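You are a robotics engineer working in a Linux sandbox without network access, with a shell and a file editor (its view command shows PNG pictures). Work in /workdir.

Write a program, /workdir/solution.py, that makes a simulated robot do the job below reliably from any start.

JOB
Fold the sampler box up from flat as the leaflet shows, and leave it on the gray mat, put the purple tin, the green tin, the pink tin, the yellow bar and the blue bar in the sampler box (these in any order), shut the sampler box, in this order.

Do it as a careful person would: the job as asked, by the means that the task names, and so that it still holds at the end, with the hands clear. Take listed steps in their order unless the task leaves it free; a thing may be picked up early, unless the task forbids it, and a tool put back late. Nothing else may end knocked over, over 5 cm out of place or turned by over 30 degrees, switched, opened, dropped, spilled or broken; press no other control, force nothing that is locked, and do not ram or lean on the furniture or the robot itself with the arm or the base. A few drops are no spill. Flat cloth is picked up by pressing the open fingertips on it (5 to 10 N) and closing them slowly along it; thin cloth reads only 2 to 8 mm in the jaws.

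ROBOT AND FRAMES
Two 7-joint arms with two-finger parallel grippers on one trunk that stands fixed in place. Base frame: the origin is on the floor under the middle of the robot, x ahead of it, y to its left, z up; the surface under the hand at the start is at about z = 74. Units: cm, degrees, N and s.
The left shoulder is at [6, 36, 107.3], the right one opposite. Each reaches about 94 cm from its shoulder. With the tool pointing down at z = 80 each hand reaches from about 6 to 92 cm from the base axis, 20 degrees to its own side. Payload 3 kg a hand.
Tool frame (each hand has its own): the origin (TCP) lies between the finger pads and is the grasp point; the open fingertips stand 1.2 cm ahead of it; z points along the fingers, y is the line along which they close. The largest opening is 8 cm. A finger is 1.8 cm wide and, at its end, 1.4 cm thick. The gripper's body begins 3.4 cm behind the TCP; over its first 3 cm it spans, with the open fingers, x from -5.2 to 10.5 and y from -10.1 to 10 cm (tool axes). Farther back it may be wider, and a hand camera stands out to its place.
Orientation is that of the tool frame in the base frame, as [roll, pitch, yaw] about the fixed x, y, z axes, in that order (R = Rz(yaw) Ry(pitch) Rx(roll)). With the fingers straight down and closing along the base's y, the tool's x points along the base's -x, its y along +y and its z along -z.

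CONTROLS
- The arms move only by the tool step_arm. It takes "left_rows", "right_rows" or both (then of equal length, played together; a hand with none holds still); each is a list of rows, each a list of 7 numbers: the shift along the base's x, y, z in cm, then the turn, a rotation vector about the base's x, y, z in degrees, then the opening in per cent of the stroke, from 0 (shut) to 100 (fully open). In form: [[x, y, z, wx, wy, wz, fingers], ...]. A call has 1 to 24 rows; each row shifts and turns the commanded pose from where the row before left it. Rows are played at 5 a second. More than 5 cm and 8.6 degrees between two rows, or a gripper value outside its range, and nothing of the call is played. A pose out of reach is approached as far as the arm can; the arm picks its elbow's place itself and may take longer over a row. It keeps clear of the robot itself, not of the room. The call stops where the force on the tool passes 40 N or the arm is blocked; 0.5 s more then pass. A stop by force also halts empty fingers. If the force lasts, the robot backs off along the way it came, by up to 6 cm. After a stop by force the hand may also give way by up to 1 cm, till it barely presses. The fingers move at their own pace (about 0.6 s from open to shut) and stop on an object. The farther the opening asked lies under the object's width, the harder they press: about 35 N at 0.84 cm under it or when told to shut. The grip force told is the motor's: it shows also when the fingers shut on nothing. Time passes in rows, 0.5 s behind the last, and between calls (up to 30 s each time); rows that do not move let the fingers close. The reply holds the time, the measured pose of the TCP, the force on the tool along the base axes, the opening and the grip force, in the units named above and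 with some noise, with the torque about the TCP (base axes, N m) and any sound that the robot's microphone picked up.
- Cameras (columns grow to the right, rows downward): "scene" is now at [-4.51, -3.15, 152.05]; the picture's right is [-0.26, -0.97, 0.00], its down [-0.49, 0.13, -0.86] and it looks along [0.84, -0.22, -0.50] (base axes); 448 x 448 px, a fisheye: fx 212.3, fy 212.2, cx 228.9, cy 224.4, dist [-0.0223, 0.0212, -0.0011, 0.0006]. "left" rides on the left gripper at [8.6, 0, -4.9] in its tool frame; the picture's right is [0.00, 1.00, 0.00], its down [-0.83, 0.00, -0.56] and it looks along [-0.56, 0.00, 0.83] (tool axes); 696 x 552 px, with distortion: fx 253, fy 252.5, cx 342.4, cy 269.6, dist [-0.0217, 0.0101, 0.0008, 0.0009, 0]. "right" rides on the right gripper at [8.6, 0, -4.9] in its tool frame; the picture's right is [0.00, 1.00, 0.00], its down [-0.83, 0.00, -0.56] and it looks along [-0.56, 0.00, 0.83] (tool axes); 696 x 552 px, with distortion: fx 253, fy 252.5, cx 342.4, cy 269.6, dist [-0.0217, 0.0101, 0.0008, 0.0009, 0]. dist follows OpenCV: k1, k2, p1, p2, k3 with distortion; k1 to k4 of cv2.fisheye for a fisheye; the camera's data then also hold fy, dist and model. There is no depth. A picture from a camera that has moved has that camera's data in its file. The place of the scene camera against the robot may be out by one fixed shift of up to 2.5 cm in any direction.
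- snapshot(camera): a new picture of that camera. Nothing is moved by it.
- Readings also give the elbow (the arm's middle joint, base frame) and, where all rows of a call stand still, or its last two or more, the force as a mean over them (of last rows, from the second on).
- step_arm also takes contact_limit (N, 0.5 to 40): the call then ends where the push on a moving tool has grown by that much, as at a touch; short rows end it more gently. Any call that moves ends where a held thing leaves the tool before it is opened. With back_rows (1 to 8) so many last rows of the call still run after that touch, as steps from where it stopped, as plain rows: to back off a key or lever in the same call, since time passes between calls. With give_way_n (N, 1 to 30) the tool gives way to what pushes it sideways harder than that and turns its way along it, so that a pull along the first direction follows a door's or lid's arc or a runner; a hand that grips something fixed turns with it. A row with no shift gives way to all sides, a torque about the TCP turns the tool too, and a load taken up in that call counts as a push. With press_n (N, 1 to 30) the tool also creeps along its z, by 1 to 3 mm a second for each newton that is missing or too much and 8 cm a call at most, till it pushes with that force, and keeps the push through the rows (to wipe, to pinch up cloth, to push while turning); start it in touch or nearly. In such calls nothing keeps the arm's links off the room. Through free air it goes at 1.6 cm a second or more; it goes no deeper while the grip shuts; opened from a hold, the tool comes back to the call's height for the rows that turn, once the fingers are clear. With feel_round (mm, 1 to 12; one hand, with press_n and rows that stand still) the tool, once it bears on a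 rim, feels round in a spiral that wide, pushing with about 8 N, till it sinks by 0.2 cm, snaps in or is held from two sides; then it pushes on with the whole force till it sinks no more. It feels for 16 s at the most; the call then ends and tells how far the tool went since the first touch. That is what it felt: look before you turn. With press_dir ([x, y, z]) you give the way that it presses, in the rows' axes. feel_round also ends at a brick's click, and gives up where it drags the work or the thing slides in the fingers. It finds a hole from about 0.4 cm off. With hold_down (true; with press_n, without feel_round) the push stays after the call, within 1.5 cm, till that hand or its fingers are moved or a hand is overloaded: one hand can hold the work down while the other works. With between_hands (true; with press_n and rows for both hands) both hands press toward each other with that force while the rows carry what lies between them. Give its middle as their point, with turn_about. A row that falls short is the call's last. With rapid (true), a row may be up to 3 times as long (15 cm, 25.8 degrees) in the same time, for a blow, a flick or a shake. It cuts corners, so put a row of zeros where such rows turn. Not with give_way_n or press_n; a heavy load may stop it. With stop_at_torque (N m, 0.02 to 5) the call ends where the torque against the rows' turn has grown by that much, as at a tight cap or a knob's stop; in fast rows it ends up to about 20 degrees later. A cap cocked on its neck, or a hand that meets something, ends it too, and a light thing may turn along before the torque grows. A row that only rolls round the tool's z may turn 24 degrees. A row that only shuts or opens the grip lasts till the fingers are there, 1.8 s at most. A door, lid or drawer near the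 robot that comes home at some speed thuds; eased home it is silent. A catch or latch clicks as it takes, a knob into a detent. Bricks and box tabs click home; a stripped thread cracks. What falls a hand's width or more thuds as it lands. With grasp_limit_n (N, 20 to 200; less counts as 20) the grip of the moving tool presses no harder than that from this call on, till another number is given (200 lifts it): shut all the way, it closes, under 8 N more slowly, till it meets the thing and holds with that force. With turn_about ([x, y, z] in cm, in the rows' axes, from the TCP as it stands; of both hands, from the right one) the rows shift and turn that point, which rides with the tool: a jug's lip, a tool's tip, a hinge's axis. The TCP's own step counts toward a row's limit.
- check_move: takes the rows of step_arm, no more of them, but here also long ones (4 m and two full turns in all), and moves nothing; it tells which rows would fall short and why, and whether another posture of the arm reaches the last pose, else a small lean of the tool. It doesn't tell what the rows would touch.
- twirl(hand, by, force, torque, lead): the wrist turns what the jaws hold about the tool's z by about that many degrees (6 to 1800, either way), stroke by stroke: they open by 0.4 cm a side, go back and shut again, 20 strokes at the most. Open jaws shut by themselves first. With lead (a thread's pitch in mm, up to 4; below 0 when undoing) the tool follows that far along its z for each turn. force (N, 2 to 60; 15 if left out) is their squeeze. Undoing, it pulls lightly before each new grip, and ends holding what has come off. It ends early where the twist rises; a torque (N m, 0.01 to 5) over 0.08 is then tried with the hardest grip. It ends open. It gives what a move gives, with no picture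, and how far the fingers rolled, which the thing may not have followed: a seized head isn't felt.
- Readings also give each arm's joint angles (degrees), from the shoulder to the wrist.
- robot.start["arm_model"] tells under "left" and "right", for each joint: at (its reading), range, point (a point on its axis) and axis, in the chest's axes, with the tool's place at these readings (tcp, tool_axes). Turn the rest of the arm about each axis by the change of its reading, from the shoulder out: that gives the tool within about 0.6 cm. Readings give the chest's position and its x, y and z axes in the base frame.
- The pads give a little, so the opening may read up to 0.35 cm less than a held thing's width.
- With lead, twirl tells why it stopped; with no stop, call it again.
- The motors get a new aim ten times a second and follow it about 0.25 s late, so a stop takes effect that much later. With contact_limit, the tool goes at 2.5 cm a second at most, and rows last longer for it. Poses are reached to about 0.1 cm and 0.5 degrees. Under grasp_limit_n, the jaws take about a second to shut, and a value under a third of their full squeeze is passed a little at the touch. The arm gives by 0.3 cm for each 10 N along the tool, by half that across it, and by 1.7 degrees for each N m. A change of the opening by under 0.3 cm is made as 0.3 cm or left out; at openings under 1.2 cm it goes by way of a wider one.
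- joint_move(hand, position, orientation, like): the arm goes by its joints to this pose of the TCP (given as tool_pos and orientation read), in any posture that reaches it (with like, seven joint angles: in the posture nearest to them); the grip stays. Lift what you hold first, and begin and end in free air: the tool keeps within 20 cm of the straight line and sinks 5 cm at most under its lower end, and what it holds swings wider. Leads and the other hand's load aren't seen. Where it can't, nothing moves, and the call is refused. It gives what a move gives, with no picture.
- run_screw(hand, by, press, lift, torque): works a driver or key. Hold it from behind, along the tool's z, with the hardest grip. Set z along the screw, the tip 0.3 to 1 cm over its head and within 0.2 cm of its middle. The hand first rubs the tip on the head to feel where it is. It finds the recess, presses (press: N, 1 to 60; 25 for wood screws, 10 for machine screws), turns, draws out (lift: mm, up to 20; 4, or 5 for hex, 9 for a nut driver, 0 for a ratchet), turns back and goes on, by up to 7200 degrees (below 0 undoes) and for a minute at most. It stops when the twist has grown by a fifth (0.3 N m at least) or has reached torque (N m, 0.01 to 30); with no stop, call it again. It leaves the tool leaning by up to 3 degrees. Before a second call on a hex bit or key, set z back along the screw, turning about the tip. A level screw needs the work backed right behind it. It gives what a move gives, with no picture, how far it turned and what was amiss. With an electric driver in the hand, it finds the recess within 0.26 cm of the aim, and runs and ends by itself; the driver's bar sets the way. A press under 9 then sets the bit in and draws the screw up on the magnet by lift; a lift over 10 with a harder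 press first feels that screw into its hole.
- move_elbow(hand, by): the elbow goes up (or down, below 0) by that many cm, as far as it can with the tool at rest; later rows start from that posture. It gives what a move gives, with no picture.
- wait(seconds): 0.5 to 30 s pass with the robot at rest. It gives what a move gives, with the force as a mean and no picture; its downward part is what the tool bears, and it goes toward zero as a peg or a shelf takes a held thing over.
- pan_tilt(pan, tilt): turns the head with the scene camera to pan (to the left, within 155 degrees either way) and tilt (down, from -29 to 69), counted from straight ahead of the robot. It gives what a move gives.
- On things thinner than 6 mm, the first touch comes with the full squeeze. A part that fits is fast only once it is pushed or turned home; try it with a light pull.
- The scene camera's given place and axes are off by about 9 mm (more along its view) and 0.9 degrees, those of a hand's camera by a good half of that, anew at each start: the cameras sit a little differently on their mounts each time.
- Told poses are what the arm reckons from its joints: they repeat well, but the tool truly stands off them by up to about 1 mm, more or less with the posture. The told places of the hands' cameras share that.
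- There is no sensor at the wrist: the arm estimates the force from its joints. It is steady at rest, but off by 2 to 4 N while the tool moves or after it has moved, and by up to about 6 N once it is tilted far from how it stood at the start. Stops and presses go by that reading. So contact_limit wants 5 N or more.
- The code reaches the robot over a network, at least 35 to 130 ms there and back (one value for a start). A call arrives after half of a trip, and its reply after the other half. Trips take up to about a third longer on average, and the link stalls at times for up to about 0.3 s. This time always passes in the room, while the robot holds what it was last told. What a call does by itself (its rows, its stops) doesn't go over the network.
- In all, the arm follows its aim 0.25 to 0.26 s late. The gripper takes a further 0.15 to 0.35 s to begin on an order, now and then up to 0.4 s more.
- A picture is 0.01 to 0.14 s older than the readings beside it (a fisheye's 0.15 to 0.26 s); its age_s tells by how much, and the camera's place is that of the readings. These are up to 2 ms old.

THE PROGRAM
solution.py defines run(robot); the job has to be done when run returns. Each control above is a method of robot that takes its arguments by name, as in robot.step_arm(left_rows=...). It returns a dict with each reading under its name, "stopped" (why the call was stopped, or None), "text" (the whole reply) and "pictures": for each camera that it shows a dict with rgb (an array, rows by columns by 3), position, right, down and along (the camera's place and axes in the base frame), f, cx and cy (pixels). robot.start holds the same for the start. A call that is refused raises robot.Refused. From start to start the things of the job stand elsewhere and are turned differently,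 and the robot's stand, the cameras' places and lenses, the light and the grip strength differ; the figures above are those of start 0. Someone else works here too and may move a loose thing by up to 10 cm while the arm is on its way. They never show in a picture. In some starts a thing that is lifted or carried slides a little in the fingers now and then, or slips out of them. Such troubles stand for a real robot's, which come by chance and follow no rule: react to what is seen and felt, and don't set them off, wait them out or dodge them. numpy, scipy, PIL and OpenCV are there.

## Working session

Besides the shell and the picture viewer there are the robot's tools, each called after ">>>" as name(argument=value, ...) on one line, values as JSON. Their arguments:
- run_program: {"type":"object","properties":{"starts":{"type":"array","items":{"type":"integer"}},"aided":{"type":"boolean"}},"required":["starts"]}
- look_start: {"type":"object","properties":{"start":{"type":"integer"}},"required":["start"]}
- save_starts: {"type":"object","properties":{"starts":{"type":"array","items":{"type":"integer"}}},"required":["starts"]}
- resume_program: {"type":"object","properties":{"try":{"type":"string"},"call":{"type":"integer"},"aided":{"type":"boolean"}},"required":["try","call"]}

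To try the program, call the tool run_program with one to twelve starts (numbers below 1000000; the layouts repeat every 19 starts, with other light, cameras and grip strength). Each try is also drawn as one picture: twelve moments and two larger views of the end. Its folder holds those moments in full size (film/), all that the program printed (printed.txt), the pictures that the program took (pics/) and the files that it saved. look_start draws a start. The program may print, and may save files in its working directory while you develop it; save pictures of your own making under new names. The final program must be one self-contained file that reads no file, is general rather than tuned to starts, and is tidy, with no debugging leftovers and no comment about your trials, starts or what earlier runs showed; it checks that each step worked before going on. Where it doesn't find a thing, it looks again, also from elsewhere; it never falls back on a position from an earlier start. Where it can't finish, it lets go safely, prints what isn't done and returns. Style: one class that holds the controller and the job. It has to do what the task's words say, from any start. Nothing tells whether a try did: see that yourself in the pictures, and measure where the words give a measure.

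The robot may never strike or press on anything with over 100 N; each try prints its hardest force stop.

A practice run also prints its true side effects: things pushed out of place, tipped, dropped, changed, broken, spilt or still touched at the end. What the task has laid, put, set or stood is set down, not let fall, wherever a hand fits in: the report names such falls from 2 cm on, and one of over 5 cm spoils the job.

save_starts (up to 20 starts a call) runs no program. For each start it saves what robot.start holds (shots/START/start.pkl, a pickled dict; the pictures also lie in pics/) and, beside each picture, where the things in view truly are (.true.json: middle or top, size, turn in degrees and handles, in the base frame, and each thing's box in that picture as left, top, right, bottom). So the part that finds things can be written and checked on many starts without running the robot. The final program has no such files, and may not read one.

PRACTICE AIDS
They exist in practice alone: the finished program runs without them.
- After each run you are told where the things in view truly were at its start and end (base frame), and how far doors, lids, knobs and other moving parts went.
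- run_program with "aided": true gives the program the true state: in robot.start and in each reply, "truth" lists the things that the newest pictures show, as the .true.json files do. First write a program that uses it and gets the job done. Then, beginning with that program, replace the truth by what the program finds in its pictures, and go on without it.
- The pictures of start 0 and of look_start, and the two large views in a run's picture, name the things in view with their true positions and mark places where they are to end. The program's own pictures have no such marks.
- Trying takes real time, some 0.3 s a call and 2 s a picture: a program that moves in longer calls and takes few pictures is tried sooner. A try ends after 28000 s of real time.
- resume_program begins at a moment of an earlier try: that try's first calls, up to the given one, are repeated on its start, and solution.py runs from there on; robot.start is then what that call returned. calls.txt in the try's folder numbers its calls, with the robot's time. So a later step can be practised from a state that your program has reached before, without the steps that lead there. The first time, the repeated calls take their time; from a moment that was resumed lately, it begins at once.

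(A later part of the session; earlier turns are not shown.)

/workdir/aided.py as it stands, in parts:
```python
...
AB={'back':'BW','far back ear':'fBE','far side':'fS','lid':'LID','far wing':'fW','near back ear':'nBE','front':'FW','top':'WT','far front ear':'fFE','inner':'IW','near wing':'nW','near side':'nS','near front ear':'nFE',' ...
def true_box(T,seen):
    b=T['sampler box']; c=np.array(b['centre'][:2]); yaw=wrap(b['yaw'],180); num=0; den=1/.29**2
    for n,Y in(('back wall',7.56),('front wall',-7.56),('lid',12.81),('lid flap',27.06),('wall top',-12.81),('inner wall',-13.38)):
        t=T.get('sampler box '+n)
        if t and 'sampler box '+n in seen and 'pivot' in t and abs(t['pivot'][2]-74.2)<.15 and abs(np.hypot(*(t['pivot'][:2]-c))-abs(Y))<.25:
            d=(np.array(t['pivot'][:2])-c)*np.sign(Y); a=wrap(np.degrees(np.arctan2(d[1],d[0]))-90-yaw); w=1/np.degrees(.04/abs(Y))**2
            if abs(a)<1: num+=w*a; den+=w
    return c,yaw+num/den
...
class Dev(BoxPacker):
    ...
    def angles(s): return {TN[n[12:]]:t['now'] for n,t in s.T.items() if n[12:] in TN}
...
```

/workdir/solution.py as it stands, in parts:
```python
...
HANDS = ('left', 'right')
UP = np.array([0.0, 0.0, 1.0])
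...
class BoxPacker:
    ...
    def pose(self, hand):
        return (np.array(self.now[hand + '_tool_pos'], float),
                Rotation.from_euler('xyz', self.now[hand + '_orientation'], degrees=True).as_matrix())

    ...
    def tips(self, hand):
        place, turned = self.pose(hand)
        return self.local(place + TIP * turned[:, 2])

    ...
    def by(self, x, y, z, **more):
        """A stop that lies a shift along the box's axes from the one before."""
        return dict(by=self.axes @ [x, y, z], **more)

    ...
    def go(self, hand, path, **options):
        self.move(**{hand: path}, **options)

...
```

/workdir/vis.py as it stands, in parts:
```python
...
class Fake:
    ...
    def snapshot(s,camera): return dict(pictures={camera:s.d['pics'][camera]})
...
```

```bash
cd /workdir && cp final_082.py solution.py && cat src/e_items.py
```

```text
    # ------------------------------------------------------------------ packing

    def find_item(self, name):
        """Looks for an item from high up, first where it was lost. Gives it and the points of the other items."""
        lookouts = [(self.mat + (x, y), facing) for x, y, facing in ((-10, 30, 0), (-6, -2, -90), (-6, 16, -45), (-8, 44, 0), (4, 26, 60))]
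        for spot, facing in ([] if self.lost is None else [(self.lost, -90)]) + lookouts:
            arm = spot - CAMERA_OUT * (self.axes @ turn(UP, facing))[:2, 0] - SHOULDER['left']
            place = SHOULDER['left'] + arm * min(REACH / np.linalg.norm(arm), 1)
            self.go('left', [self.at(self.local([*place, MAT_Z + 22]), facing, gap=8)])
            self.lift_elbows()
            view = self.view('left')
            item = self.spot([view], name, MAT_Z + 0.6, 0.1)
            if item and item['misfit'] < 0.4:
                others = [self.spot([view], each, MAT_Z + 0.6, 0.1) for each in SLOTS if each != name]
                return item, self.local(np.vstack([np.zeros((0, 3))] + [other['points'] for other in others if other]))
        raise RuntimeError(f'the {name} is not to be seen')

    @staticmethod
    def clearance(place, *obstacles):
        """How far a place is, on the level, from the box's walls and other obstacles."""
        return np.linalg.norm(np.vstack([WALLS, *obstacles])[:, :2] - place[:2], axis=1).min()

    def grip(self, name, item, others):
        """The facing and width at which to take an item and how far the jaws may open, or None if the fingers have no room."""
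        place, body, rated = self.local(item['place']), self.local(item['points'])[:, :2], []
        facings = wrap(cv2.minAreaRect(np.float32(body))[2] + np.arange(0, 360, 15))
        widths = np.ptp(body @ [-sin(facings), cos(facings)], axis=0)
        usable = (widths < np.minimum(np.roll(widths, 1), np.roll(widths, -1)) + 0.1) & (np.abs(facings) < 110)
        for facing, width in zip(facings[usable], widths[usable]):
            room = 1.4
            for points, thickness in ((others if place[2] < 1.6 else others[:0], FINGER), (WALLS, 2.7)):
                aside, along, _ = np.abs((points - place) @ turn(UP, facing)).T
                room = np.min(along[(aside < 1.2) & (along > width / 2 - 0.3)] - width / 2 - thickness, initial=room)
            if room > 0.2:
                worth = room - abs(facing) / 300 - 0.6 * abs(width - WIDTH[name[-3:]])
                rated.append((worth, facing, width, width + 2 * max(room - 0.2, 0.3)))
        return max(rated)[1:] if rated else None

    def outlook(self, item, wanted):
        """The facing, near the wanted one, at which the box does not hide an item from the camera."""
        def cost(facing):
            eye = item['place'] + self.axes @ turn(UP, facing) @ (CAMERA_OUT, 0, 14)
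            return (self.first_hit(self.frames(self.state), eye, item['points'] + UP * 0.5)[1] < 1).mean() + abs(facing - wanted) / 2000

        return min([wanted, *range(-105, 106, 15)], key=cost)

    def sight(self, name):
        """Two close views give an item's place, the height that it lies at and how it lies."""
        item, others = self.find_item(name)
        for _ in range(3):
            (x, y, _), views = self.local(item['place']), []
            facing = self.outlook(item, (self.grip(name, item, others) or (0,))[0])
            aside = 5 * turn(UP, facing)[:, 1]
            for point in ((x, y, 9.5) + aside * np.sign(aside @ ((0, -15, 0) - np.array([x, y, 0]))), (x, y, 8)):
                self.go('left', [self.at(point, facing, gap=8)])
                views.append(self.view('left'))
            item = self.spot(views, name, MAT_Z + 0.6, 1.0) or self.spot(views[1:], name, MAT_Z + 0.6, 0.1)
            if not item:
                break
            if item['misfit'] < 0.2 and np.linalg.norm(self.local(item['place'])[:2] - (x, y)) < 2:
                return item, others
        raise RuntimeError(f'the {name} was not where it had been seen')

    def holds(self):
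        return abs(self.now['left_finger_gap'] - self.load['width']) < 0.5

    def take(self, name, item, others, facing, width, gap):
        """Near the box the fingers go less deep, so that the gripper's body stays above the walls.

        An item that is held aslant or by the wrong sides gets a free spot before the box, to be put down there first.
        """
        (x, y, middle), floor = self.local(item['middle']), max(item['place'][2] - MAT_Z, 0)
        z = max(floor + 0.5, middle - 1.2, 1.15 if self.clearance((x, y)) < 11.5 else 0)
        self.go('left', [self.at((x, y, 8), facing, gap=gap, rows=4)])
        if not self.try_move(left=[self.at((x, y, z), facing, step=0.5)], contact_limit=12):
            z = self.tips('left')[2] + 0.1
            if z > middle + 0.5:
                raise RuntimeError(f'the fingers did not get down beside the {name}')
            self.go('left', [self.at((x, y, z), facing)])
        self.go('left', [dict(gap=0, rows=7)], grasp_limit_n=20)
        self.load, self.lost = dict(name=name, width=width, below=z - floor, source=self.pose('left')), None
        if item['tilt'] > 12 or abs(width - WIDTH[name[-3:]]) > 0.4:
            self.load['aside'] = max([(across, -16) for across in (0, 5, -5, 10)], key=lambda spot: min(self.clearance(spot, others), 7.5))
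        if not self.holds():
            raise RuntimeError(f'the fingers missed the {name}')
        self.go('left', [self.at((x, y, 7 + self.load['below']), facing, step=2)])

    def stroke(self, start, facing, shift, **options):
        """The shut left fingers come down to a point, or onto what lies there, and move on by a shift."""
        self.go('left', [self.at((*start[:2], 9), facing, gap=0, rows=5)])
        self.try_move(left=[self.at(start, facing, step=0.4)], contact_limit=7)
        self.go('left', [dict(rows=2), self.by(*shift, step=0.4)], **options)
        self.rise(9, 'left')
        self.lost = self.pose('left')[0][:2]

    def tip_over(self, item):
        """Pushes an item that stands on edge over onto its underside."""
        x, y, _ = -item['normal'] @ self.axes
        angle, top = np.degrees(np.arctan2(y, x)), self.local(item['points'])[:, 2].max()
        start = np.append(self.local(item['place'])[:2] - 2.7 * np.array([cos(angle), sin(angle)]), top - 1)
        self.stroke(start, wrap(2 * angle) / 2, (4 * cos(angle), 4 * sin(angle), 0.8))

    def make_room(self, name, item, others):
        """Drags a hemmed-in item by its top to where the fingers have room."""
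        def worth(shift):
            moved = {key: item[key] + self.axes @ shift for key in ('place', 'points')}
            return self.clearance(self.local(moved['place']), others) + bool(self.grip(name, moved, others))

        shift = max((reach * turn(UP, angle)[:, 0] for reach in (1, 2, 3) for angle in range(0, 360, 30)), key=worth)
        self.stroke(self.local(item['middle']) + UP * 0.6, self.outlook(item, 0), 1.1 * shift, press_n=5, press_dir=[0, 0, -1])

    def set_down(self, path):
        """Lowers the held item along the path, as far as it goes freely, and lets go of it."""
        if not self.try_move(left=path, contact_limit=10):
            if not self.holds() or self.pose('left')[0][2] > path[-1]['place'][2] + 2:
                raise RuntimeError(self.now['stopped'] or 'a pose is out of reach')
        gap, self.load = self.load['width'] + 0.7, None
        self.go('left', [dict(gap=gap, rows=4), dict(by=UP * 8, step=2)])

    def put_aside(self):
        spot, below = self.load['aside'], self.load['below']
        self.go('left', [self.at((*spot, 7 + below), -90)])
        self.set_down([self.at((*spot, below + 0.1), -90, step=0.5)])
        self.lost = self.pose('left')[0][:2]

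    def put_in(self, name, look):
        """An item comes in over the middle of the front wall, goes down there, and on to its slot just above the floor.

        One that is packed a second time goes straight down to its slot, as the middle is taken by then.
        """
        (x, y, facing), below = SLOTS[name], self.load['below']
        stops = [(x, y)] if name in self.packed else [(0.4 * x, -1.5), (x, min(y, -0.5)), (x, y)]
        outside = [(0.4 * x, -13)] if self.tips('left')[1] < -15 else []
        self.go('left', [self.at((*spot, 7 + below), facing) for spot in outside + stops[:1]])
        if look:
            self.look('left')
        place, turned = self.pose('left')
        held = self.spot([self.view('left')], name, place[2] - TIP - below, 0.1)
        slid = (held['place'] - place) @ turned[:, 0] if held and held['misfit'] < 0.22 and held['tilt'] < 12 else 0.0
        shift = -turned[:, 0] @ self.axes * (slid if abs(slid) > 0.4 else 0.0)
        self.go('left', [self.at(shift + (*stops[0], 7 + below), facing)])
        self.set_down([self.at(shift + (*stop, max(1.2, CARD + below + 0.25)), facing, step=0.5) for stop in stops])

    def pack(self, name):
        """Packs an item, or brings one that lies badly a step nearer to being packed."""
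        fetch = not self.load
        if fetch:
            item, others = self.sight(name)
            grip = self.grip(name, item, others)
            if item['tilt'] > 75 and self.clearance(self.local(item['place']), others) > 6.5:
                return self.tip_over(item)
            if not grip:
                return self.make_room(name, item, others)
            self.take(name, item, others, *grip)
        if 'aside' in self.load:
            self.put_aside()
        else:
            self.put_in(name, look=fetch)

    def astray(self, *names):
        """Those of the items that are not seen inside the box, clear of the lid and of where its wings and flap come down."""
        missing = list(names)
        for x, y in ((0, 6), (2.5, 9), (-2.5, 3)):
            self.go('left', [self.at((x, y, 12), -90)])
            self.lift_elbows()
            self.look('left')
            view = self.view('left')
            for name in tuple(missing):
                item = self.spot([view], name, MAT_Z + CARD, 0.1)
                if item and item['misfit'] < 0.25 and (np.abs(self.local(item['points']) - (0, 0.5, 0)) < (8.5, 6.8, 5)).all():
                    missing.remove(name)
            if not missing:
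                break
        return missing
```

```bash
cd /workdir; grep -h "review BW=.. LID=.. FL" runs/0[5-8]*/trace.txt | cut -c1-120 | tail -30; grep -h "^down" runs/0[5-8]*/trace.txt | grep "g8.0 | R" | cut -c1-170 | tail -30; cat t_rev.py; cat data.py; ls runs/082_start208/pics | tail -8
```

```text
  review BW=35 LID=52 FL=62 L119 66:0.97 64:0.96 at 55.3 -13.8 183.4 err 0.11 0.01 -0.5 BW 80:35 FW 90:104 WT 88:78 LID 
  review BW=34 LID=18 FL=62 L123 68:0.94 6:1.00 at 55.1 -12.5 184.6 err -0.03 -0.03 0.3 BW 72:34 FW 90:99 WT 88:78 LID 5
  review BW=89 LID=89 FL=88 L119 148:0.96 146:0.92 at 57.0 -12.6 177.7 err 0.05 0.07 -0.2 
  review BW=89 LID=90 FL=88 L114 138:0.86 137:0.93 at 56.1 -12.3 182.1 err 0.27 -0.17 0.3 fBE 90:99
  review BW=89 LID=89 FL=88 L128 146:0.94 146:0.92 at 55.2 -13.4 179.3 err 0.11 0.14 0.2 fBE 92:100 nBE 92:99
  review BW=89 LID=89 FL=88 L156 147:0.95 146:0.91 at 55.0 -3.2 181.3 err -0.01 0.06 0.4 
  review BW=88 LID=87 FL=89 L141 152:0.96 86:0.97 at 55.8 -12.8 180.6 err -0.09 -0.01 -0.3 
  review BW=89 LID=89 FL=88 L116 146:0.93 146:0.92 at 56.0 -7.3 181.0 err 0.14 0.03 0.1 
  review BW=89 LID=86 FL=89 L121 149:0.98 104:0.97 at 55.9 -12.3 183.0 err 0.00 0.01 -0.0 
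  review BW=89 LID=89 FL=88 L119 145:0.89 135:0.89 at 60.4 -7.1 180.4 err 0.16 0.05 0.4 
  review BW=89 LID=89 FL=88 L118 146:0.96 146:0.93 at 58.4 -13.3 180.9 err 0.07 -0.05 0.1 
  review BW=89 LID=86 FL=89 L114 152:0.99 92:0.97 at 58.1 -13.0 180.0 err -0.03 0.01 0.0 
  review BW=89 LID=89 FL=88 L122 146:0.96 146:0.91 at 58.4 -12.6 180.0 err -0.01 0.01 -0.0 
  review BW=89 LID=89 FL=88 L122 146:0.95 146:0.91 at 58.4 -2.9 181.5 err 0.03 -0.11 0.2 fBE 90:97
  review BW=90 LID=88 FL=88 L120 146:0.96 146:0.88 at 54.4 -7.9 181.6 err -0.01 0.03 0.4 
  review BW=89 LID=89 FL=88 L120 147:0.92 146:0.87 at 57.7 -12.9 180.0 err -0.13 0.04 -0.4 fBE 90:99
  review BW=89 LID=86 FL=89 L130 152:0.99 83:0.97 at 58.1 -8.8 181.8 err -0.04 -0.01 0.9 
  review BW=90 LID=89 FL=88 L126 146:0.90 146:0.89 at 58.5 -12.0 184.2 err 0.23 0.05 0.3 fBE 92:100
  review BW=89 LID=89 FL=88 L124 146:0.96 146:0.94 at 58.0 -12.5 181.9 err 0.11 -0.02 0.1 
  review BW=89 LID=86 FL=89 L129 136:0.98 100:0.97 at 54.6 -12.8 182.5 err 0.06 -0.10 0.3 
  review BW=89 LID=89 FL=88 L140 130:0.89 128:0.96 at 60.5 -9.4 182.3 err 0.19 -0.01 0.6 
  review BW=89 LID=90 FL=88 L130 146:0.98 146:0.94 at 58.5 -12.4 183.5 err 0.06 0.04 -0.4 
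  review BW=89 LID=89 FL=88 L120 146:0.93 146:0.92 at 58.4 -12.7 181.5 err -0.03 -0.11 -0.3 
  review BW=89 LID=86 FL=89 L131 152:0.98 74:0.96 at 58.1 -13.6 182.4 err 0.09 -0.00 0.3 fBE 90:97
  review BW=89 LID=86 FL=89 L123 152:0.97 95:0.97 at 58.1 -13.1 180.4 err 0.01 -0.15 -0.5 
  review BW=89 LID=90 FL=88 L128 129:0.95 146:0.90 at 57.4 -4.5 183.2 err 0.13 -0.08 0.6 fBE 90:97
down t=625 #372 q6=21| L 0.1 -7.3 4.2 F -3 -0 2 g8.0 | R -0.0 8.4 4.3 F 3 1 1 g8.0 | box -0.0 -0.7 y1 BW=88 fBE=91 LID=80 nBE=92 FL=88
down t=627 #358 q6=18| L -0.0 -7.3 4.2 F 1 -1 2 g8.0 | R -0.0 8.5 4.2 F 1 1 -3 g8.0 | box 0.0 -0.8 y0 fBE=90 LID=82 FL=88 nBE=90
down t=659 #382 q6=17| L -0.0 -7.3 4.2 F 1 -0 0 g8.0 | R 0.0 8.5 4.3 F -1 1 1 g8.0 | box -0.0 -0.1 y-0 BW=88 fBE=92 FL=88
down t=669 #432 q6=14| L -0.0 -7.3 4.2 F 0 1 2 g8.0 | R -0.0 8.5 4.3 F -2 1 1 g8.0 | box -0.0 -0.3 y-0 FL=88 fBE=93 nBE=93
down t=706 #431 q6=18| L 0.0 -7.3 4.3 F 0 -1 1 g8.0 | R -0.1 8.5 4.3 F 0 -0 -5 g8.0 | box -0.0 -0.2 y0 fBE=90 FL=88
down t=614 #368 q6=15| L -0.0 -7.3 4.2 F 1 -0 1 g8.0 | R 0.0 8.5 4.3 F -0 2 1 g8.0 | box -0.0 -0.6 y-0 nBE=93 BW=88 FL=88 LID=80 fBE=94
down t=638 #384 q6=18| L -0.0 -7.4 4.3 F 0 -2 2 g8.0 | R 0.0 8.5 4.3 F -0 0 -3 g8.0 | box -0.0 -0.9 y-0 nBE=90 fBE=90 FL=88
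down t=606 #377 q6=19| L -0.0 -7.3 4.2 F -2 -1 -2 g8.0 | R -0.0 8.4 4.3 F -1 -3 2 g8.0 | box -0.2 -0.5 y-0 nBE=91 FL=88 LID=80 BW=88 fBE=92
down t=602 #378 q6=22| L 0.0 -7.3 4.2 F -0 -0 -0 g8.0 | R 0.0 8.4 4.3 F 0 1 1 g8.0 | box -0.1 -0.5 y0 fBE=94 BW=88 FL=88 nBE=92
down t=605 #374 q6=20| L -0.1 -7.3 4.2 F 1 0 3 g8.0 | R -0.0 8.5 4.3 F -0 -0 1 g8.0 | box -0.1 -0.9 y0 BW=88 FL=88
down t=628 #391 q6=21| L -0.1 -7.4 4.2 F 0 -0 1 g8.0 | R -0.1 8.5 4.2 F -0 -0 -0 g8.0 | box -0.1 -0.7 y-0 nBE=90 LID=80 fBE=90 FL=88
down t=630 #384 q6=18| L -0.1 -7.3 4.3 F -0 -2 1 g8.0 | R -0.0 8.5 4.3 F 0 -1 -0 g8.0 | box 0.1 -0.7 y-1 nBE=92 BW=88 LID=81 fBE=90 FL=88
down t=608 #379 q6=17| L 0.0 -7.3 4.3 F 0 0 -0 g8.0 | R -0.1 8.4 4.3 F 0 0 0 g8.0 | box 0.0 -0.2 y-0 FL=88 nBE=92
down t=623 #377 q6=23| L 0.0 -7.3 4.3 F 1 1 2 g8.0 | R 0.0 8.5 4.3 F 2 2 -3 g8.0 | box -0.1 -0.9 y-0 LID=80 nBE=90 fBE=90 FL=88
down t=632 #397 q6=19| L -0.0 -7.3 4.2 F 2 0 1 g8.0 | R -0.1 8.5 4.3 F 0 -1 1 g8.0 | box -0.1 -0.2 y-0 nBE=90 FL=88
down t=697 #403 q6=22| L 0.1 -7.4 4.2 F 2 2 1 g8.0 | R -0.1 8.5 4.3 F 1 -2 -2 g8.0 | box 0.0 -0.6 y-0 nBE=93 FL=88 LID=81 fBE=93
down t=651 #390 q6=21| L -0.0 -7.3 4.2 F 1 2 -0 g8.0 | R -0.1 8.5 4.3 F -1 0 3 g8.0 | box -0.2 -0.1 y0 BW=88 FL=89
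down t=658 #403 q6=16| L -0.1 -7.4 4.2 F 1 1 0 g8.0 | R -0.1 8.4 4.3 F 1 -1 2 g7.9 | box 0.0 -0.7 y-1 fBE=90 FL=88 LID=81 nBE=90
down t=747 #462 q6=23| L 0.0 -7.4 4.2 F -3 -2 2 g8.0 | R -0.0 8.5 4.3 F -0 1 1 g8.0 | box 0.1 -0.3 y0 fBE=92 nBE=92 FL=88
down t=614 #384 q6=21| L 0.0 -7.3 4.2 F -0 1 1 g8.0 | R -0.0 8.4 4.3 F 0 2 1 g8.0 | box 0.1 -0.5 y1 LID=80 nBE=94 FL=90
down t=645 #404 q6=22| L 0.0 -7.2 4.3 F 2 -2 3 g8.0 | R -0.0 8.5 4.2 F 0 2 -1 g8.0 | box 0.1 -0.2 y-0 fBE=90 FL=88 nBE=91
down t=660 #392 q6=20| L -0.1 -7.4 4.2 F 1 -2 1 g8.0 | R -0.0 8.4 4.3 F -3 0 -0 g7.9 | box -0.2 -0.3 y1 nBE=90 FL=88 fBE=90
down t=742 #459 q6=16| L 0.0 -7.3 4.2 F 1 2 4 g8.0 | R -0.1 8.4 4.3 F 2 3 2 g8.0 | box 0.0 -0.4 y0 nBE=90 BW=88 FL=88
"""Replays recorded reviews with the current packer and compares with the truth."""
import sys,glob,pickle,os,re
os.environ['OMP_NUM_THREADS']=os.environ['OPENBLAS_NUM_THREADS']='1'
from multiprocessing import Pool
from vis import *
cv2.setNumThreads(1)
BONUS=6
def one(a):
    run,n=a; s,V,d=get(run,n,n+1); step=d['tag'].split('/')[0]; T=truth(d)
    if 'front/' in d['tag'] : H=('front','top','inner'); O=[dict(zip(H,o)) for o in ROLL]
    elif 'back wall' in step: H=('back','lid'); O=[dict(zip(H,o)) for o in((0,0),(15,0),(36,0))]
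    elif 'shut' in step: H=('back','lid','flap'); O=[dict(zip(H,o)) for o in LID_POSES]
    else: H=(step[9:],); rest={'side':80,' ear':97,'wing':95,'flap':61}[H[0][-4:]]; O=[{H[0]:a} for a in np.linspace(0,rest,5)]
    tr=[s.fit(V,{**s.state,**o},{**POSE,**dict.fromkeys(o,8.0)}) for o in O]; sc=np.array([s.score(V,t) for t in tr]); b=tr[np.argmax(sc+BONUS*(np.arange(len(sc))==len(sc)-1))]
    if H[0]=='near side' or ('ear' in H[0] and sc.argmax()<4): print(run,n,H,T.get(H[0]),(sc-sc[-1]).round(),[round(t[H[0]]) for t in tr])
    return run,n,step,[b[h]-T.get(h,np.nan) for h in H],np.hypot(b['x']-T['x'],b['y']-T['y']),[np.mean(np.r_[(lambda e:e['clear'][e['before_mat']])(s.match(v,b,.25)),1]) for v in V]
if __name__=='__main__':
    jobs=[]
    for run in [os.path.basename(r) for p in sys.argv[1:] for r in sorted(glob.glob('runs/'+p))]:
        L=looks(run); tags=[(lambda d:(d['tag'],list(d['pics'])[0]))(pickle.load(open(f,'rb'))) for f in L]
        jobs+=[(run,i+1) for i,(t,h) in enumerate(tags) if t.endswith('review') and h=='left']
    R=Pool(os.cpu_count()).map(one,jobs); by={}
    for r in R: by.setdefault(r[2],[]).append(r)
    for k,v in by.items():
        E=np.array([r[3] for r in v]); print(f'{k:26s} n={len(v)} min',np.nanmin(E,0).round(),'max',np.nanmax(E,0).round(),'pos %.2f'%max(r[4] for r in v),'agree %.2f'%min(min(r[5]) for r in v),[(r[0][-2:],r[1]) for r in v if np.nanmax(np.abs(r[3]))>14])
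import pickle,glob,cv2,numpy as np
def load(f):
    d=pickle.load(open(f,'rb'))
    for p in d['pics'].values():
        p['rgb']=cv2.imdecode(p['rgb'],1)
        if d.get('jpg'): p['rgb']=np.ascontiguousarray(p['rgb'][:,:,::-1])
    return d
def looks(run): return sorted(glob.glob(f'/workdir/runs/{run}/look_*.pkl'))
def sheet(items,out,cols=4,scale=.5):
    ims=[]
    for im,t in items:
        im=cv2.resize(im,None,fx=scale,fy=scale,interpolation=cv2.INTER_AREA); im=np.ascontiguousarray(im[:,:,::-1]); cv2.putText(im,t,(3,12),0,.42,(0,255,255),1); ims.append(im)
    h=max(i.shape[0] for i in ims); w=max(i.shape[1] for i in ims)
    ims=[cv2.copyMakeBorder(i,0,h-i.shape[0],0,w-i.shape[1],0) for i in ims]
    while len(ims)%cols: ims.append(np.zeros_like(ims[0]))
    cv2.imwrite(out,np.vstack([np.hstack(ims[i:i+cols]) for i in range(0,len(ims),cols)]))
419_right.json
419_right.png
427_left.json
427_left.png
437_left.json
437_left.png
438_right.json
438_right.png
```

```bash
cd /workdir && sed -n 1,156p src/c_vision.py
```

```text
    # ------------------------------------------------------------------ seeing

    def view(self, hand):
        """A new picture, with how warm and how light it is: card is warm and the mat is not, whatever the shade."""
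        view = dict(self.robot.snapshot(camera=hand)['pictures'][hand], hand=hand)
        view['hands'] = {each: (*self.pose(each), self.now[each + '_finger_gap']) for each in HANDS}
        rgb = cv2.GaussianBlur(view['rgb'].astype(np.float32), (0, 0), 0.8)
        total = rgb.sum(2) + 15
        view['tone'] = np.dstack([(rgb[..., 0] - rgb[..., 2]) / total, np.log(total)])
        return view

    def camera(self, view, state=None):
        """The place and axes of a view's camera, corrected for how it sits on its mount."""
        mount = np.array([(state or self.state)[name] for name in MOUNTS[view['hand']]])
        axes = np.column_stack([view['right'], view['down'], view['along']])
        return view['position'] + axes @ mount[:3], axes @ turn(mount[3:])

    def project(self, view, points, state=None):
        """Pixels of points of the base frame; those outside the field of view go far off the picture."""
        eye, axes = self.camera(view, state)
        local = (points - eye) @ axes
        x, y = np.moveaxis(local[..., :2] / np.maximum(local[..., 2:], 1e-3), -1, 0)
        k1, k2, p1, p2, k3 = view['dist']
        r2 = np.minimum(x * x + y * y, 5.0)
        scale = 1 + r2 * (k1 + r2 * (k2 + r2 * k3))
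        x, y = x * scale + 2 * p1 * x * y + p2 * (r2 + 2 * x * x), y * scale + 2 * p2 * x * y + p1 * (r2 + 2 * y * y)
        pixels = np.stack([view['cx'] + view['f'] * x, view['cy'] + view['fy'] * y], -1)
        return np.where((r2 < 5.0)[..., None], pixels, -1e3)

    def shown(self, view, points):
        """Which points are in the picture and not behind a hand."""
        pixels, eye = self.project(view, points), self.camera(view)[0]
        free = ((pixels > 4) & (pixels < np.array(view['rgb'].shape[1::-1]) - 5)).all(-1)
        for hand, (place, turned, gap) in view['hands'].items():
            boxes = [((-2.9, -11, -11), (2.9, 11, -2.9))]
            for side in (1, -1):
                boxes += [((-1.3, side * (gap / 2 - 0.3), -3.4), (1.3, side * (gap / 2 + 1.8), 1.6)),
                          ((-1.4, side * (gap / 2 - 0.3), -3.4), (1.4, side * (gap / 2 + 3.2), -0.4))]
            if hand == 'left' and self.load:
                boxes += [((-3, -gap / 2, -0.4), (3, gap / 2, 2.2))]
            if hand != view['hand']:
                boxes += [((-5.8, -2.8, -9), (11.3, 2.8, -4)), ((-5.5, -5.5, -35), (5.5, 5.5, -10))]
            start, rays = (eye - place) @ turned, (points - eye) @ turned + 1e-9
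            for corner, opposite in boxes:
                one, other = (corner - start) / rays, (opposite - start) / rays
                free &= np.maximum(np.minimum(one, other).max(-1), 0) > np.minimum(np.maximum(one, other).min(-1), 1)
        return free

    def on_mat(self, points, margin=0.0):
        return (np.abs(points[..., :2] - self.mat) < MAT_HALF - margin).all(-1)

    @staticmethod
    def sample(image, pixels):
        return cv2.remap(image, pixels.astype(np.float32), None, cv2.INTER_LINEAR, borderMode=cv2.BORDER_REPLICATE)

    @staticmethod
    def frames(state):
        """For each panel, the turn and the shift that take it from the flat blank to its place in the base frame."""
        frames = {None: (turn(UP, state['yaw']), np.array([state['x'], state['y'], MAT_Z + HINGE_Z]))}
        for name, (parent, hinge, out, _) in PANELS.items():
            fold, hinge, (turned, shift) = turn([out[1], -out[0], 0], state.get(name, 0.0)), np.array([*hinge, 0]), frames[parent]
            frames[name] = turned @ fold, shift + turned @ (hinge - fold @ hinge)
        return [np.array(column) for column in zip(*map(frames.get, PANELS))]

    @staticmethod
    def first_hit(frames, eye, points):
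        """For the rays from the eye through the points: the panel that each meets (or -1), and how far along."""
        turned, shift = frames
        start = np.einsum('pij,pi->pj', turned, eye - shift)[:, None]
        rays = (points - eye) @ turned
        reach = -start[..., 2] / (rays[..., 2] + 1e-9)
        cell = np.clip((start + reach[..., None] * rays)[..., :2] * 20 + 700.5, 0, 1399).astype(int)
        reach[(CHART[cell[..., 1], cell[..., 0]] != np.arange(len(turned))[:, None]) | (reach < 0)] = np.inf
        return np.where(np.isfinite(reach.min(0)), reach.argmin(0), -1), reach.min(0)

    def edges(self, view, state):
        """The marks of the panels' outlines that should show as edges, and what lies behind them."""
        frames, eye = self.frames(state), self.camera(view, state)[0]
        turned, shift = frames[0][MARK_PANEL], frames[1][MARK_PANEL]
        place, along, out = (np.einsum('nij,nj->ni', turned, flat) for flat in (MARK_PLACE, MARK_ALONG, MARK_OUT))
        place, normal = place + shift, turned[..., 2]
        distance = np.linalg.norm(place - eye, axis=1)
        across = np.cross(along, place - eye)
        across *= (np.sign((across * out).sum(1)) / np.linalg.norm(across, axis=1))[:, None]
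        step = across * np.maximum(0.3, distance / 90)[:, None]
        (inside, _), (behind, depth) = (self.first_hit(frames, eye, place + way * step) for way in (-1, 1))
        depth = (depth - 1) * distance
        alike = (behind >= 0) & (np.abs((frames[0][behind, :, 2] * normal).sum(1)) > 0.85)
        keep = (inside == MARK_PANEL) & ~alike & (depth > -0.8) & self.shown(view, place)
        crease = depth < 0
        face = np.where(crease, np.sign(((eye - place) * normal).sum(1)), np.sign((across * normal).sum(1)))
        flat = MARK_PLACE + CARD / 2 * (face[:, None] * UP - crease[:, None] * MARK_OUT)
        ray = place + step - eye
        ground = eye + ray * ((MAT_Z - eye[2]) / np.minimum(ray[:, 2], -1e-6))[:, None]
        before_mat = (behind < 0) & self.on_mat(ground, 0.8)
        keep &= (behind >= 0) | (ground[:, 0] > self.mat[0] - MAT_HALF[0] + 0.8)
        pixel = self.project(view, place, state)
        tangent, outward = (self.project(view, place + 0.05 * way, state) - pixel for way in (along, across))
        way = tangent[:, ::-1] * [1, -1] / (np.linalg.norm(tangent, axis=1)[:, None] + 1e-9)
        zoom = (way * outward).sum(1) / 0.05
        edges = dict(panel=MARK_PANEL, flat=flat, way=way * np.sign(zoom)[:, None], zoom=np.abs(zoom), before_mat=before_mat)
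        return {key: value[keep & (np.linalg.norm(tangent, axis=1) > 0.1)] for key, value in edges.items()}

    def edge_pixels(self, view, edges, state):
        turned, shift = self.frames(state)
        return self.project(view, np.einsum('nij,nj->ni', turned[edges['panel']], edges['flat']) + shift[edges['panel']], state)

    def match(self, view, state, reach):
        """Looks for each edge within `reach` of its place, and adds how far off (pixels) and how clear (0 to 1) it is."""
        edges = self.edges(view, state)
        if not len(edges['panel']):
            return dict(edges, pixel=np.zeros((0, 2)), off=np.zeros(0), clear=np.zeros(0))
        pixel, way, parts = self.edge_pixels(view, edges, state), edges['way'][:, None], np.linspace(-1, 1, 41)
        offsets = np.maximum(reach * edges['zoom'], 2.0)[:, None] * parts
        line = pixel[:, None] + offsets[..., None] * way
        warmer, lighter = np.moveaxis(self.sample(view['tone'], line - 2 * way) - self.sample(view['tone'], line + 2 * way), -1, 0)
        strength = np.where(edges['before_mat'][:, None], np.maximum(warmer, 0) / 0.12, np.hypot(warmer / 0.1, lighter / 0.4))
        best = (np.tanh(strength) * (1 - 0.4 * parts ** 2)).argmax(1)[:, None]
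        peak, middle = np.take_along_axis(strength, best, 1), np.take_along_axis(offsets, best, 1)
        weight = np.maximum(strength - 0.6 * peak, 0) * (np.abs(offsets - middle) < 3) + 1e-9
        return dict(edges, pixel=pixel, off=(weight * offsets).sum(1) / weight.sum(1), clear=np.clip(1.5 * peak[:, 0] - 0.3, 0, 1))

    def fit(self, views, state, play, reaches=(1.2, 0.8, 0.5, 0.3, 0.2, 0.2)):
        """Moves the outlines onto the pictures' edges; `play` names what may change, and by about how much."""
        names, prior = list(play), state
        stiff = 1 / np.array(list(play.values())) ** 2
        for reach in reaches:
            slopes, offs, noises, weights = [], [], [], []
            for view in views:
                edges = self.match(view, state, reach)
                moved = [self.edge_pixels(view, edges, {**state, name: state[name] + 0.01}) - edges['pixel'] for name in names]
                slopes.append((np.array(moved) * edges['way']).sum(2).T / 0.01)
                offs.append(edges['off'])
                noises.append(0.6 + 0.03 * edges['zoom'] + 0.25 * (reach - 0.2) * edges['zoom'])
                weights.append(edges['clear'] * np.where(edges['before_mat'], 0.3, 0.06))
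            slope, off, noise, weight = map(np.concatenate, (slopes, offs, noises, weights))
            strain, change = np.array([state[name] - prior[name] for name in names]), np.zeros(len(names))
            for _ in range(6):
                trust = weight / noise ** 2 / (1 + ((off - slope @ change) / (2 * noise)) ** 2) ** 2
                change = np.linalg.solve(slope.T * trust @ slope + np.diag(stiff), slope.T @ (trust * off) - stiff * strain)
            state = {**state, **{name: state[name] + step for name, step in zip(names, change)}}
        return state

    def score(self, views, state):
        """How well a state explains the pictures: edges that show count for it, missing ones against it."""
        found = [self.match(view, state, 0.25) for view in views]
        return sum(((edges['clear'] - 0.5) * np.where(edges['before_mat'], 1.0, 0.5)).sum() for edges in found)

    def agrees(self, views, state):
        """Whether most of the outline that should show against the mat does."""
        clear = np.concatenate([edges['clear'][edges['before_mat']] for edges in (self.match(view, state, 0.25) for view in views)])
        return len(clear) < 20 or (clear > 0.2).mean() > 0.65

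    def table_warmth(self, view):
        return self.sample(view['tone'][..., 0].copy(), self.project(view, TABLE)), self.shown(view, TABLE)
```

```bash
cd /workdir && cat > sol_diag.py <<'EOF'
import sys
sys.path.insert(0,'/workdir')
from aided import *
def run(robot):
    s=Dev(robot)
    for c in ('left','right','scene'): s.robot.snapshot(camera=c)
    c,yaw=true_box(s.T,s.seen); s.state.update(x=c[0],y=c[1],yaw=yaw)
    s.aim={h:s.pose(h) for h in HANDS}
    for i in range(9):
        s.go('left',[dict(by=-UP*.25,rows=2),dict(rows=2)],onward=True); s.robot.snapshot(camera='left')
        a=s.angles(); print(s.tips('left').round(2),np.round(s.now['left_contact_force']),{AB[k]:a.get(k) for k in('back','lid','flap','far wing','near wing')})
        if s.now['left_contact_force'][2]>29: break
    s.go('left',[dict(by=UP*8,step=1)]); s.go('right',[s.by(0,2,0,step=.5),dict(by=UP*10)])
    s.robot.snapshot(camera='left'); print(s.angles())
EOF
cp sol_diag.py solution.py
```

```text
(no output)
```

>>> resume_program(try="082_start208", call=386, aided=true)

```text
start 208: the program ran to its end; ended at 666 s after 24 calls; force stops 0; side effects: none; picture: runs/085_start208/film.png
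truly, at the start (base frame, cm): sampler box middle [60.6, -6.0, 74.2], turned -173.0 degrees; gray mat top [62.1, -11.0, 74.0], turned -90.0 degrees; purple tin middle [57.4, 36.3, 75.9], turned 1.0 degrees; sampler box inside top [60.6, -6.1, 74.3], turned -173.0 degrees; green tin middle [57.6, 27.3, 75.9], turned 1.0 degrees; pink tin middle [57.8, 18.3, 75.9], turned 1.0 degrees; yellow bar middle [49.9, 32.2, 75.9], turned 1.0 degrees; blue bar middle [50.1, 22.2, 75.9], turned 1.0 degrees; sampler box back wall middle [61.7, -16.1, 74.2], turned to -0.0 degrees (shut 90.0, open 0.0); sampler box right side middle [48.9, -7.3, 74.2], turned to -0.0 degrees (shut 90.0, open 0.0); sampler box right back ear middle [50.1, -17.4, 74.2], turned to 0.0 degrees (shut 90.0, open 0.0); sampler box left side middle [72.3, -4.6, 74.2], turned to -0.0 degrees (shut 90.0, open 0.0); sampler box left back ear middle [73.4, -14.7, 74.2], turned to 0.0 degrees (shut 90.0, open 0.0); sampler box front wall middle [59.4, 4.2, 74.2], turned to -0.0 degrees (shut 90.0, open 0.0); sampler box lid middle [62.8, -25.8, 74.2], turned to 0.0 degrees (shut 90.0, open 0.0); cream prep board middle [53.9, 27.2, 74.5], turned 1.0 degrees
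truly, at the end (base frame, cm): sampler box middle [58.8, -13.5, 74.2], turned -179.0 degrees; sampler box wall top middle [58.7, -6.2, 79.4], turned to 88.3 degrees (shut 90.0, open 0.0); sampler box lid flap middle [58.7, -7.0, 78.9], turned to 91.9 degrees (shut 90.0, open 0.0); sampler box front wall middle [58.7, -6.0, 76.8], turned to 89.5 degrees (shut 90.0, open 0.0); sampler box lid middle [58.8, -14.3, 80.2], turned to 86.0 degrees (shut 90.0, open 0.0); sampler box right front ear middle [52.5, -6.3, 76.8], turned to 89.6 degrees (shut 90.0, open 0.0); sampler box back wall middle [58.9, -21.2, 76.8], turned to 87.2 degrees (shut 90.0, open 0.0); sampler box right lid wing middle [50.2, -13.8, 78.3], turned to 93.8 degrees (shut 90.0, open 0.0); sampler box right back ear middle [52.6, -20.9, 76.8], turned to 89.4 degrees (shut 90.0, open 0.0); sampler box right side middle [49.6, -13.6, 76.8], turned to 89.2 degrees (shut 90.0, open 0.0); sampler box left side middle [68.0, -13.5, 76.8], turned to 89.2 degrees (shut 90.0, open 0.0); box leaflet middle [90.1, -11.0, 87.3], turned -90.0 degrees; cream prep board middle [53.9, 27.2, 74.5], turned 1.0 degrees; guest towel middle [79.6, -60.2, 75.9], its own corners [[74.0, -49.3, 74.3], [72.4, -63.2, 75.9], [68.6, -71.2, 74.7], [81.5, -50.6, 79.0]], 33% lying open
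truly, parts that move: sampler box back wall turns from 90 (shut) to 0 (open) degrees: -0 at the start, -0 to 87.4 on the way, 87.2 at the end; sampler box right side turns from 90 (shut) to 0 (open) degrees: -0 at the start, -0 to 89.2 on the way, 89.2 at the end; sampler box right back ear turns from 90 (shut) to 0 (open) degrees: 0 at the start, 0 to 91.9 on the way, 89.4 at the end; sampler box left side turns from 90 (shut) to 0 (open) degrees: -0 at the start, -0 to 89.2 on the way, 89.2 at the end; sampler box left back ear turns from 90 (shut) to 0 (open) degrees: 0 at the start, 0 to 0 on the way, 0 at the end; sampler box front wall turns from 90 (shut) to 0 (open) degrees: -0 at the start, -0 to 89.5 on the way, 89.5 at the end; sampler box lid turns from 90 (shut) to 0 (open) degrees: 0 at the start, 0 to 86.5 on the way, 86 at the end; sampler box wall top turns from 90 (shut) to 0 (open) degrees: 88.3 at the start, 88.3 to 88.3 on the way, 88.3 at the end
[ 0.01 -7.01  5.73] [ 1. -3.  5.] {'BW': 87.4, 'LID': 84.2, 'FL': 93.0, 'fW': None, 'nW': 94.5}
[ 0.01 -6.99  5.68] [-1. -2. 10.] {'BW': 87.1, 'LID': 84.6, 'FL': 92.5, 'fW': None, 'nW': 94.5}
[-0.01 -6.97  5.63] [-2.  0. 12.] {'BW': 87.1, 'LID': 84.8, 'FL': 92.4, 'fW': None, 'nW': 94.4}
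[-0.02 -6.97  5.58] [-2.  0. 16.] {'BW': 87.1, 'LID': 84.9, 'FL': 92.4, 'fW': None, 'nW': 94.3}
[-0.06 -6.96  5.52] [-4.  1. 19.] {'BW': 87.1, 'LID': 85.1, 'FL': 92.3, 'fW': None, 'nW': 94.2}
[-0.07 -6.96  5.46] [-6.  2. 23.] {'BW': 87.1, 'LID': 85.3, 'FL': 92.2, 'fW': None, 'nW': 94.1}
[-0.08 -6.94  5.39] [-6.  3. 25.] {'BW': 87.1, 'LID': 85.6, 'FL': 92.1, 'fW': None, 'nW': 94.0}
[-0.13 -6.94  5.27] [-7.  4. 28.] {'BW': 87.1, 'LID': 86.0, 'FL': 91.9, 'fW': None, 'nW': 93.9}
[-0.09 -6.94  5.17] [-8.  5. 30.] {'BW': 87.2, 'LID': 86.5, 'FL': 91.6, 'fW': None, 'nW': 93.8}
{'top': 88.3, 'flap': 91.9, 'back': 87.2, 'front': 89.5, 'near back ear': 89.4, 'near front ear': 89.6, 'lid': 86.0, 'near wing': 93.8, 'far side': 89.2, 'near side': 89.2}
```

```bash
cd /workdir && cp final_082.py solution.py && ls runs/082_start208/pics | head -24 | tr '\n' ' '; cat runs/082_start208/pics/437_left.json; cat vis.py
```

```text
000_left.json 000_left.png 000_right.json 000_right.png 000_scene.json 000_scene.png 002_left.json 002_left.png 003_right.json 003_right.png 006_left.json 006_left.png 007_right.json 007_right.png 009_left.json 009_left.png 010_right.json 010_right.png 013_left.json 013_left.png 014_right.json 014_right.png 016_left.json 016_left.png {"position": [58.71, 9.55, 96.47], "right": [1.0, 0.0038, 0.0036], "down": [0.0012, -0.8262, 0.5633], "along": [0.0052, -0.5633, -0.8262], "f": 253.0, "cx": 342.4, "cy": 269.6, "fy": 252.5, "dist": [-0.0217, 0.0101, 0.0008, 0.0009, 0], "model": "radial", "age_s": 0.017}"""Offline harness for the vision part (per-view pickles of Dev runs)."""
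import sys,time; sys.path.insert(0,'/workdir')
from data import *
import packer
from packer import *
from aided import TN,AB,true_box
class Fake:
    def __init__(s,d): s.d=d; s.start=d['now']
    def snapshot(s,camera): return dict(pictures={camera:s.d['pics'][camera]})
def get(run,*ns):
    """controller in the state of the first look, its views, and the first record"""
    D=[load(f'/workdir/runs/{run}/look_{n:03d}.pkl') for n in ns]; s=BoxPacker(Fake(D[0])); V=[]
    for d in D: s.robot.d=d; s.now=d['now']; V+=[s.view(h) for h in d['pics']]
    d=D[0]; s.state,s.mat,s.white,s.load=dict(d['state']),d['mat'],d['white'],d['load']
    return s,V,D[-1]
def truth(d):
    c,yaw=true_box(d['T'],d['seen'])
    return dict(x=c[0],y=c[1],yaw=yaw,**{TN[n[12:]]:t['now'] for n,t in d['T'].items() if n[12:] in TN})
def draw(s,v,state,reach=.3,z=1):
    e=s.match(v,state,reach); im=cv2.resize(v['rgb'],None,fx=z,fy=z,interpolation=cv2.INTER_CUBIC)
    for p,m,c in zip(e['pixel'],e['before_mat'],e['clear']):
        cv2.circle(im,tuple(np.int32((p+.5)*z*8-4)),10,((0,255,0) if m else (0,200,255)) if c>.5 else (255,0,0),-1,cv2.LINE_AA,3)
    return im
def crop(s,v,name,c,yaw=0):
    hsv = cv2.cvtColor(cv2.GaussianBlur(v['rgb'] / s.white[v['hand']], (0, 0), 1.0), cv2.COLOR_RGB2HSV)
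    hue, spread, least = COLOUR[name]
    mask = np.uint8((np.abs(wrap(hsv[..., 0] - hue)) < spread) & (hsv[..., 1] > least+2/(hsv[...,2]+1)))
    P=s.project(v,SHAPE[name[-3:]]@turn(UP,yaw+90).T+c-np.array([0,0,.9])); c=P.mean(0); r=np.abs(P-c).max()*1.5; z=130/r
    M=np.array([[z,0,130-z*c[0]],[0,z,130-z*c[1]]]); im=cv2.warpAffine(v['rgb'],M,(260,260),flags=cv2.INTER_CUBIC); m=cv2.warpAffine(mask,M,(260,260),flags=cv2.INTER_NEAREST)
    cv2.drawContours(im,cv2.findContours(m,cv2.RETR_LIST,1)[0],-1,(255,0,0),1)
    for p in (P-c)*z+130: cv2.circle(im,tuple(np.int32(p)),1,(0,255,0),-1)
    return im
if __name__=='__main__':
    run=sys.argv[1]; ims=[]
    for n in map(int,sys.argv[2:]):
        s,V,d=get(run,n); ims.append((draw(s,V[0],s.state) if s.mat is not None else V[0]['rgb'],f"{n} {d['tag']}"))
    sheet(ims,'/workdir/pics/t.png',min(len(ims),3 if len(ims)>4 else 2),.7)
```

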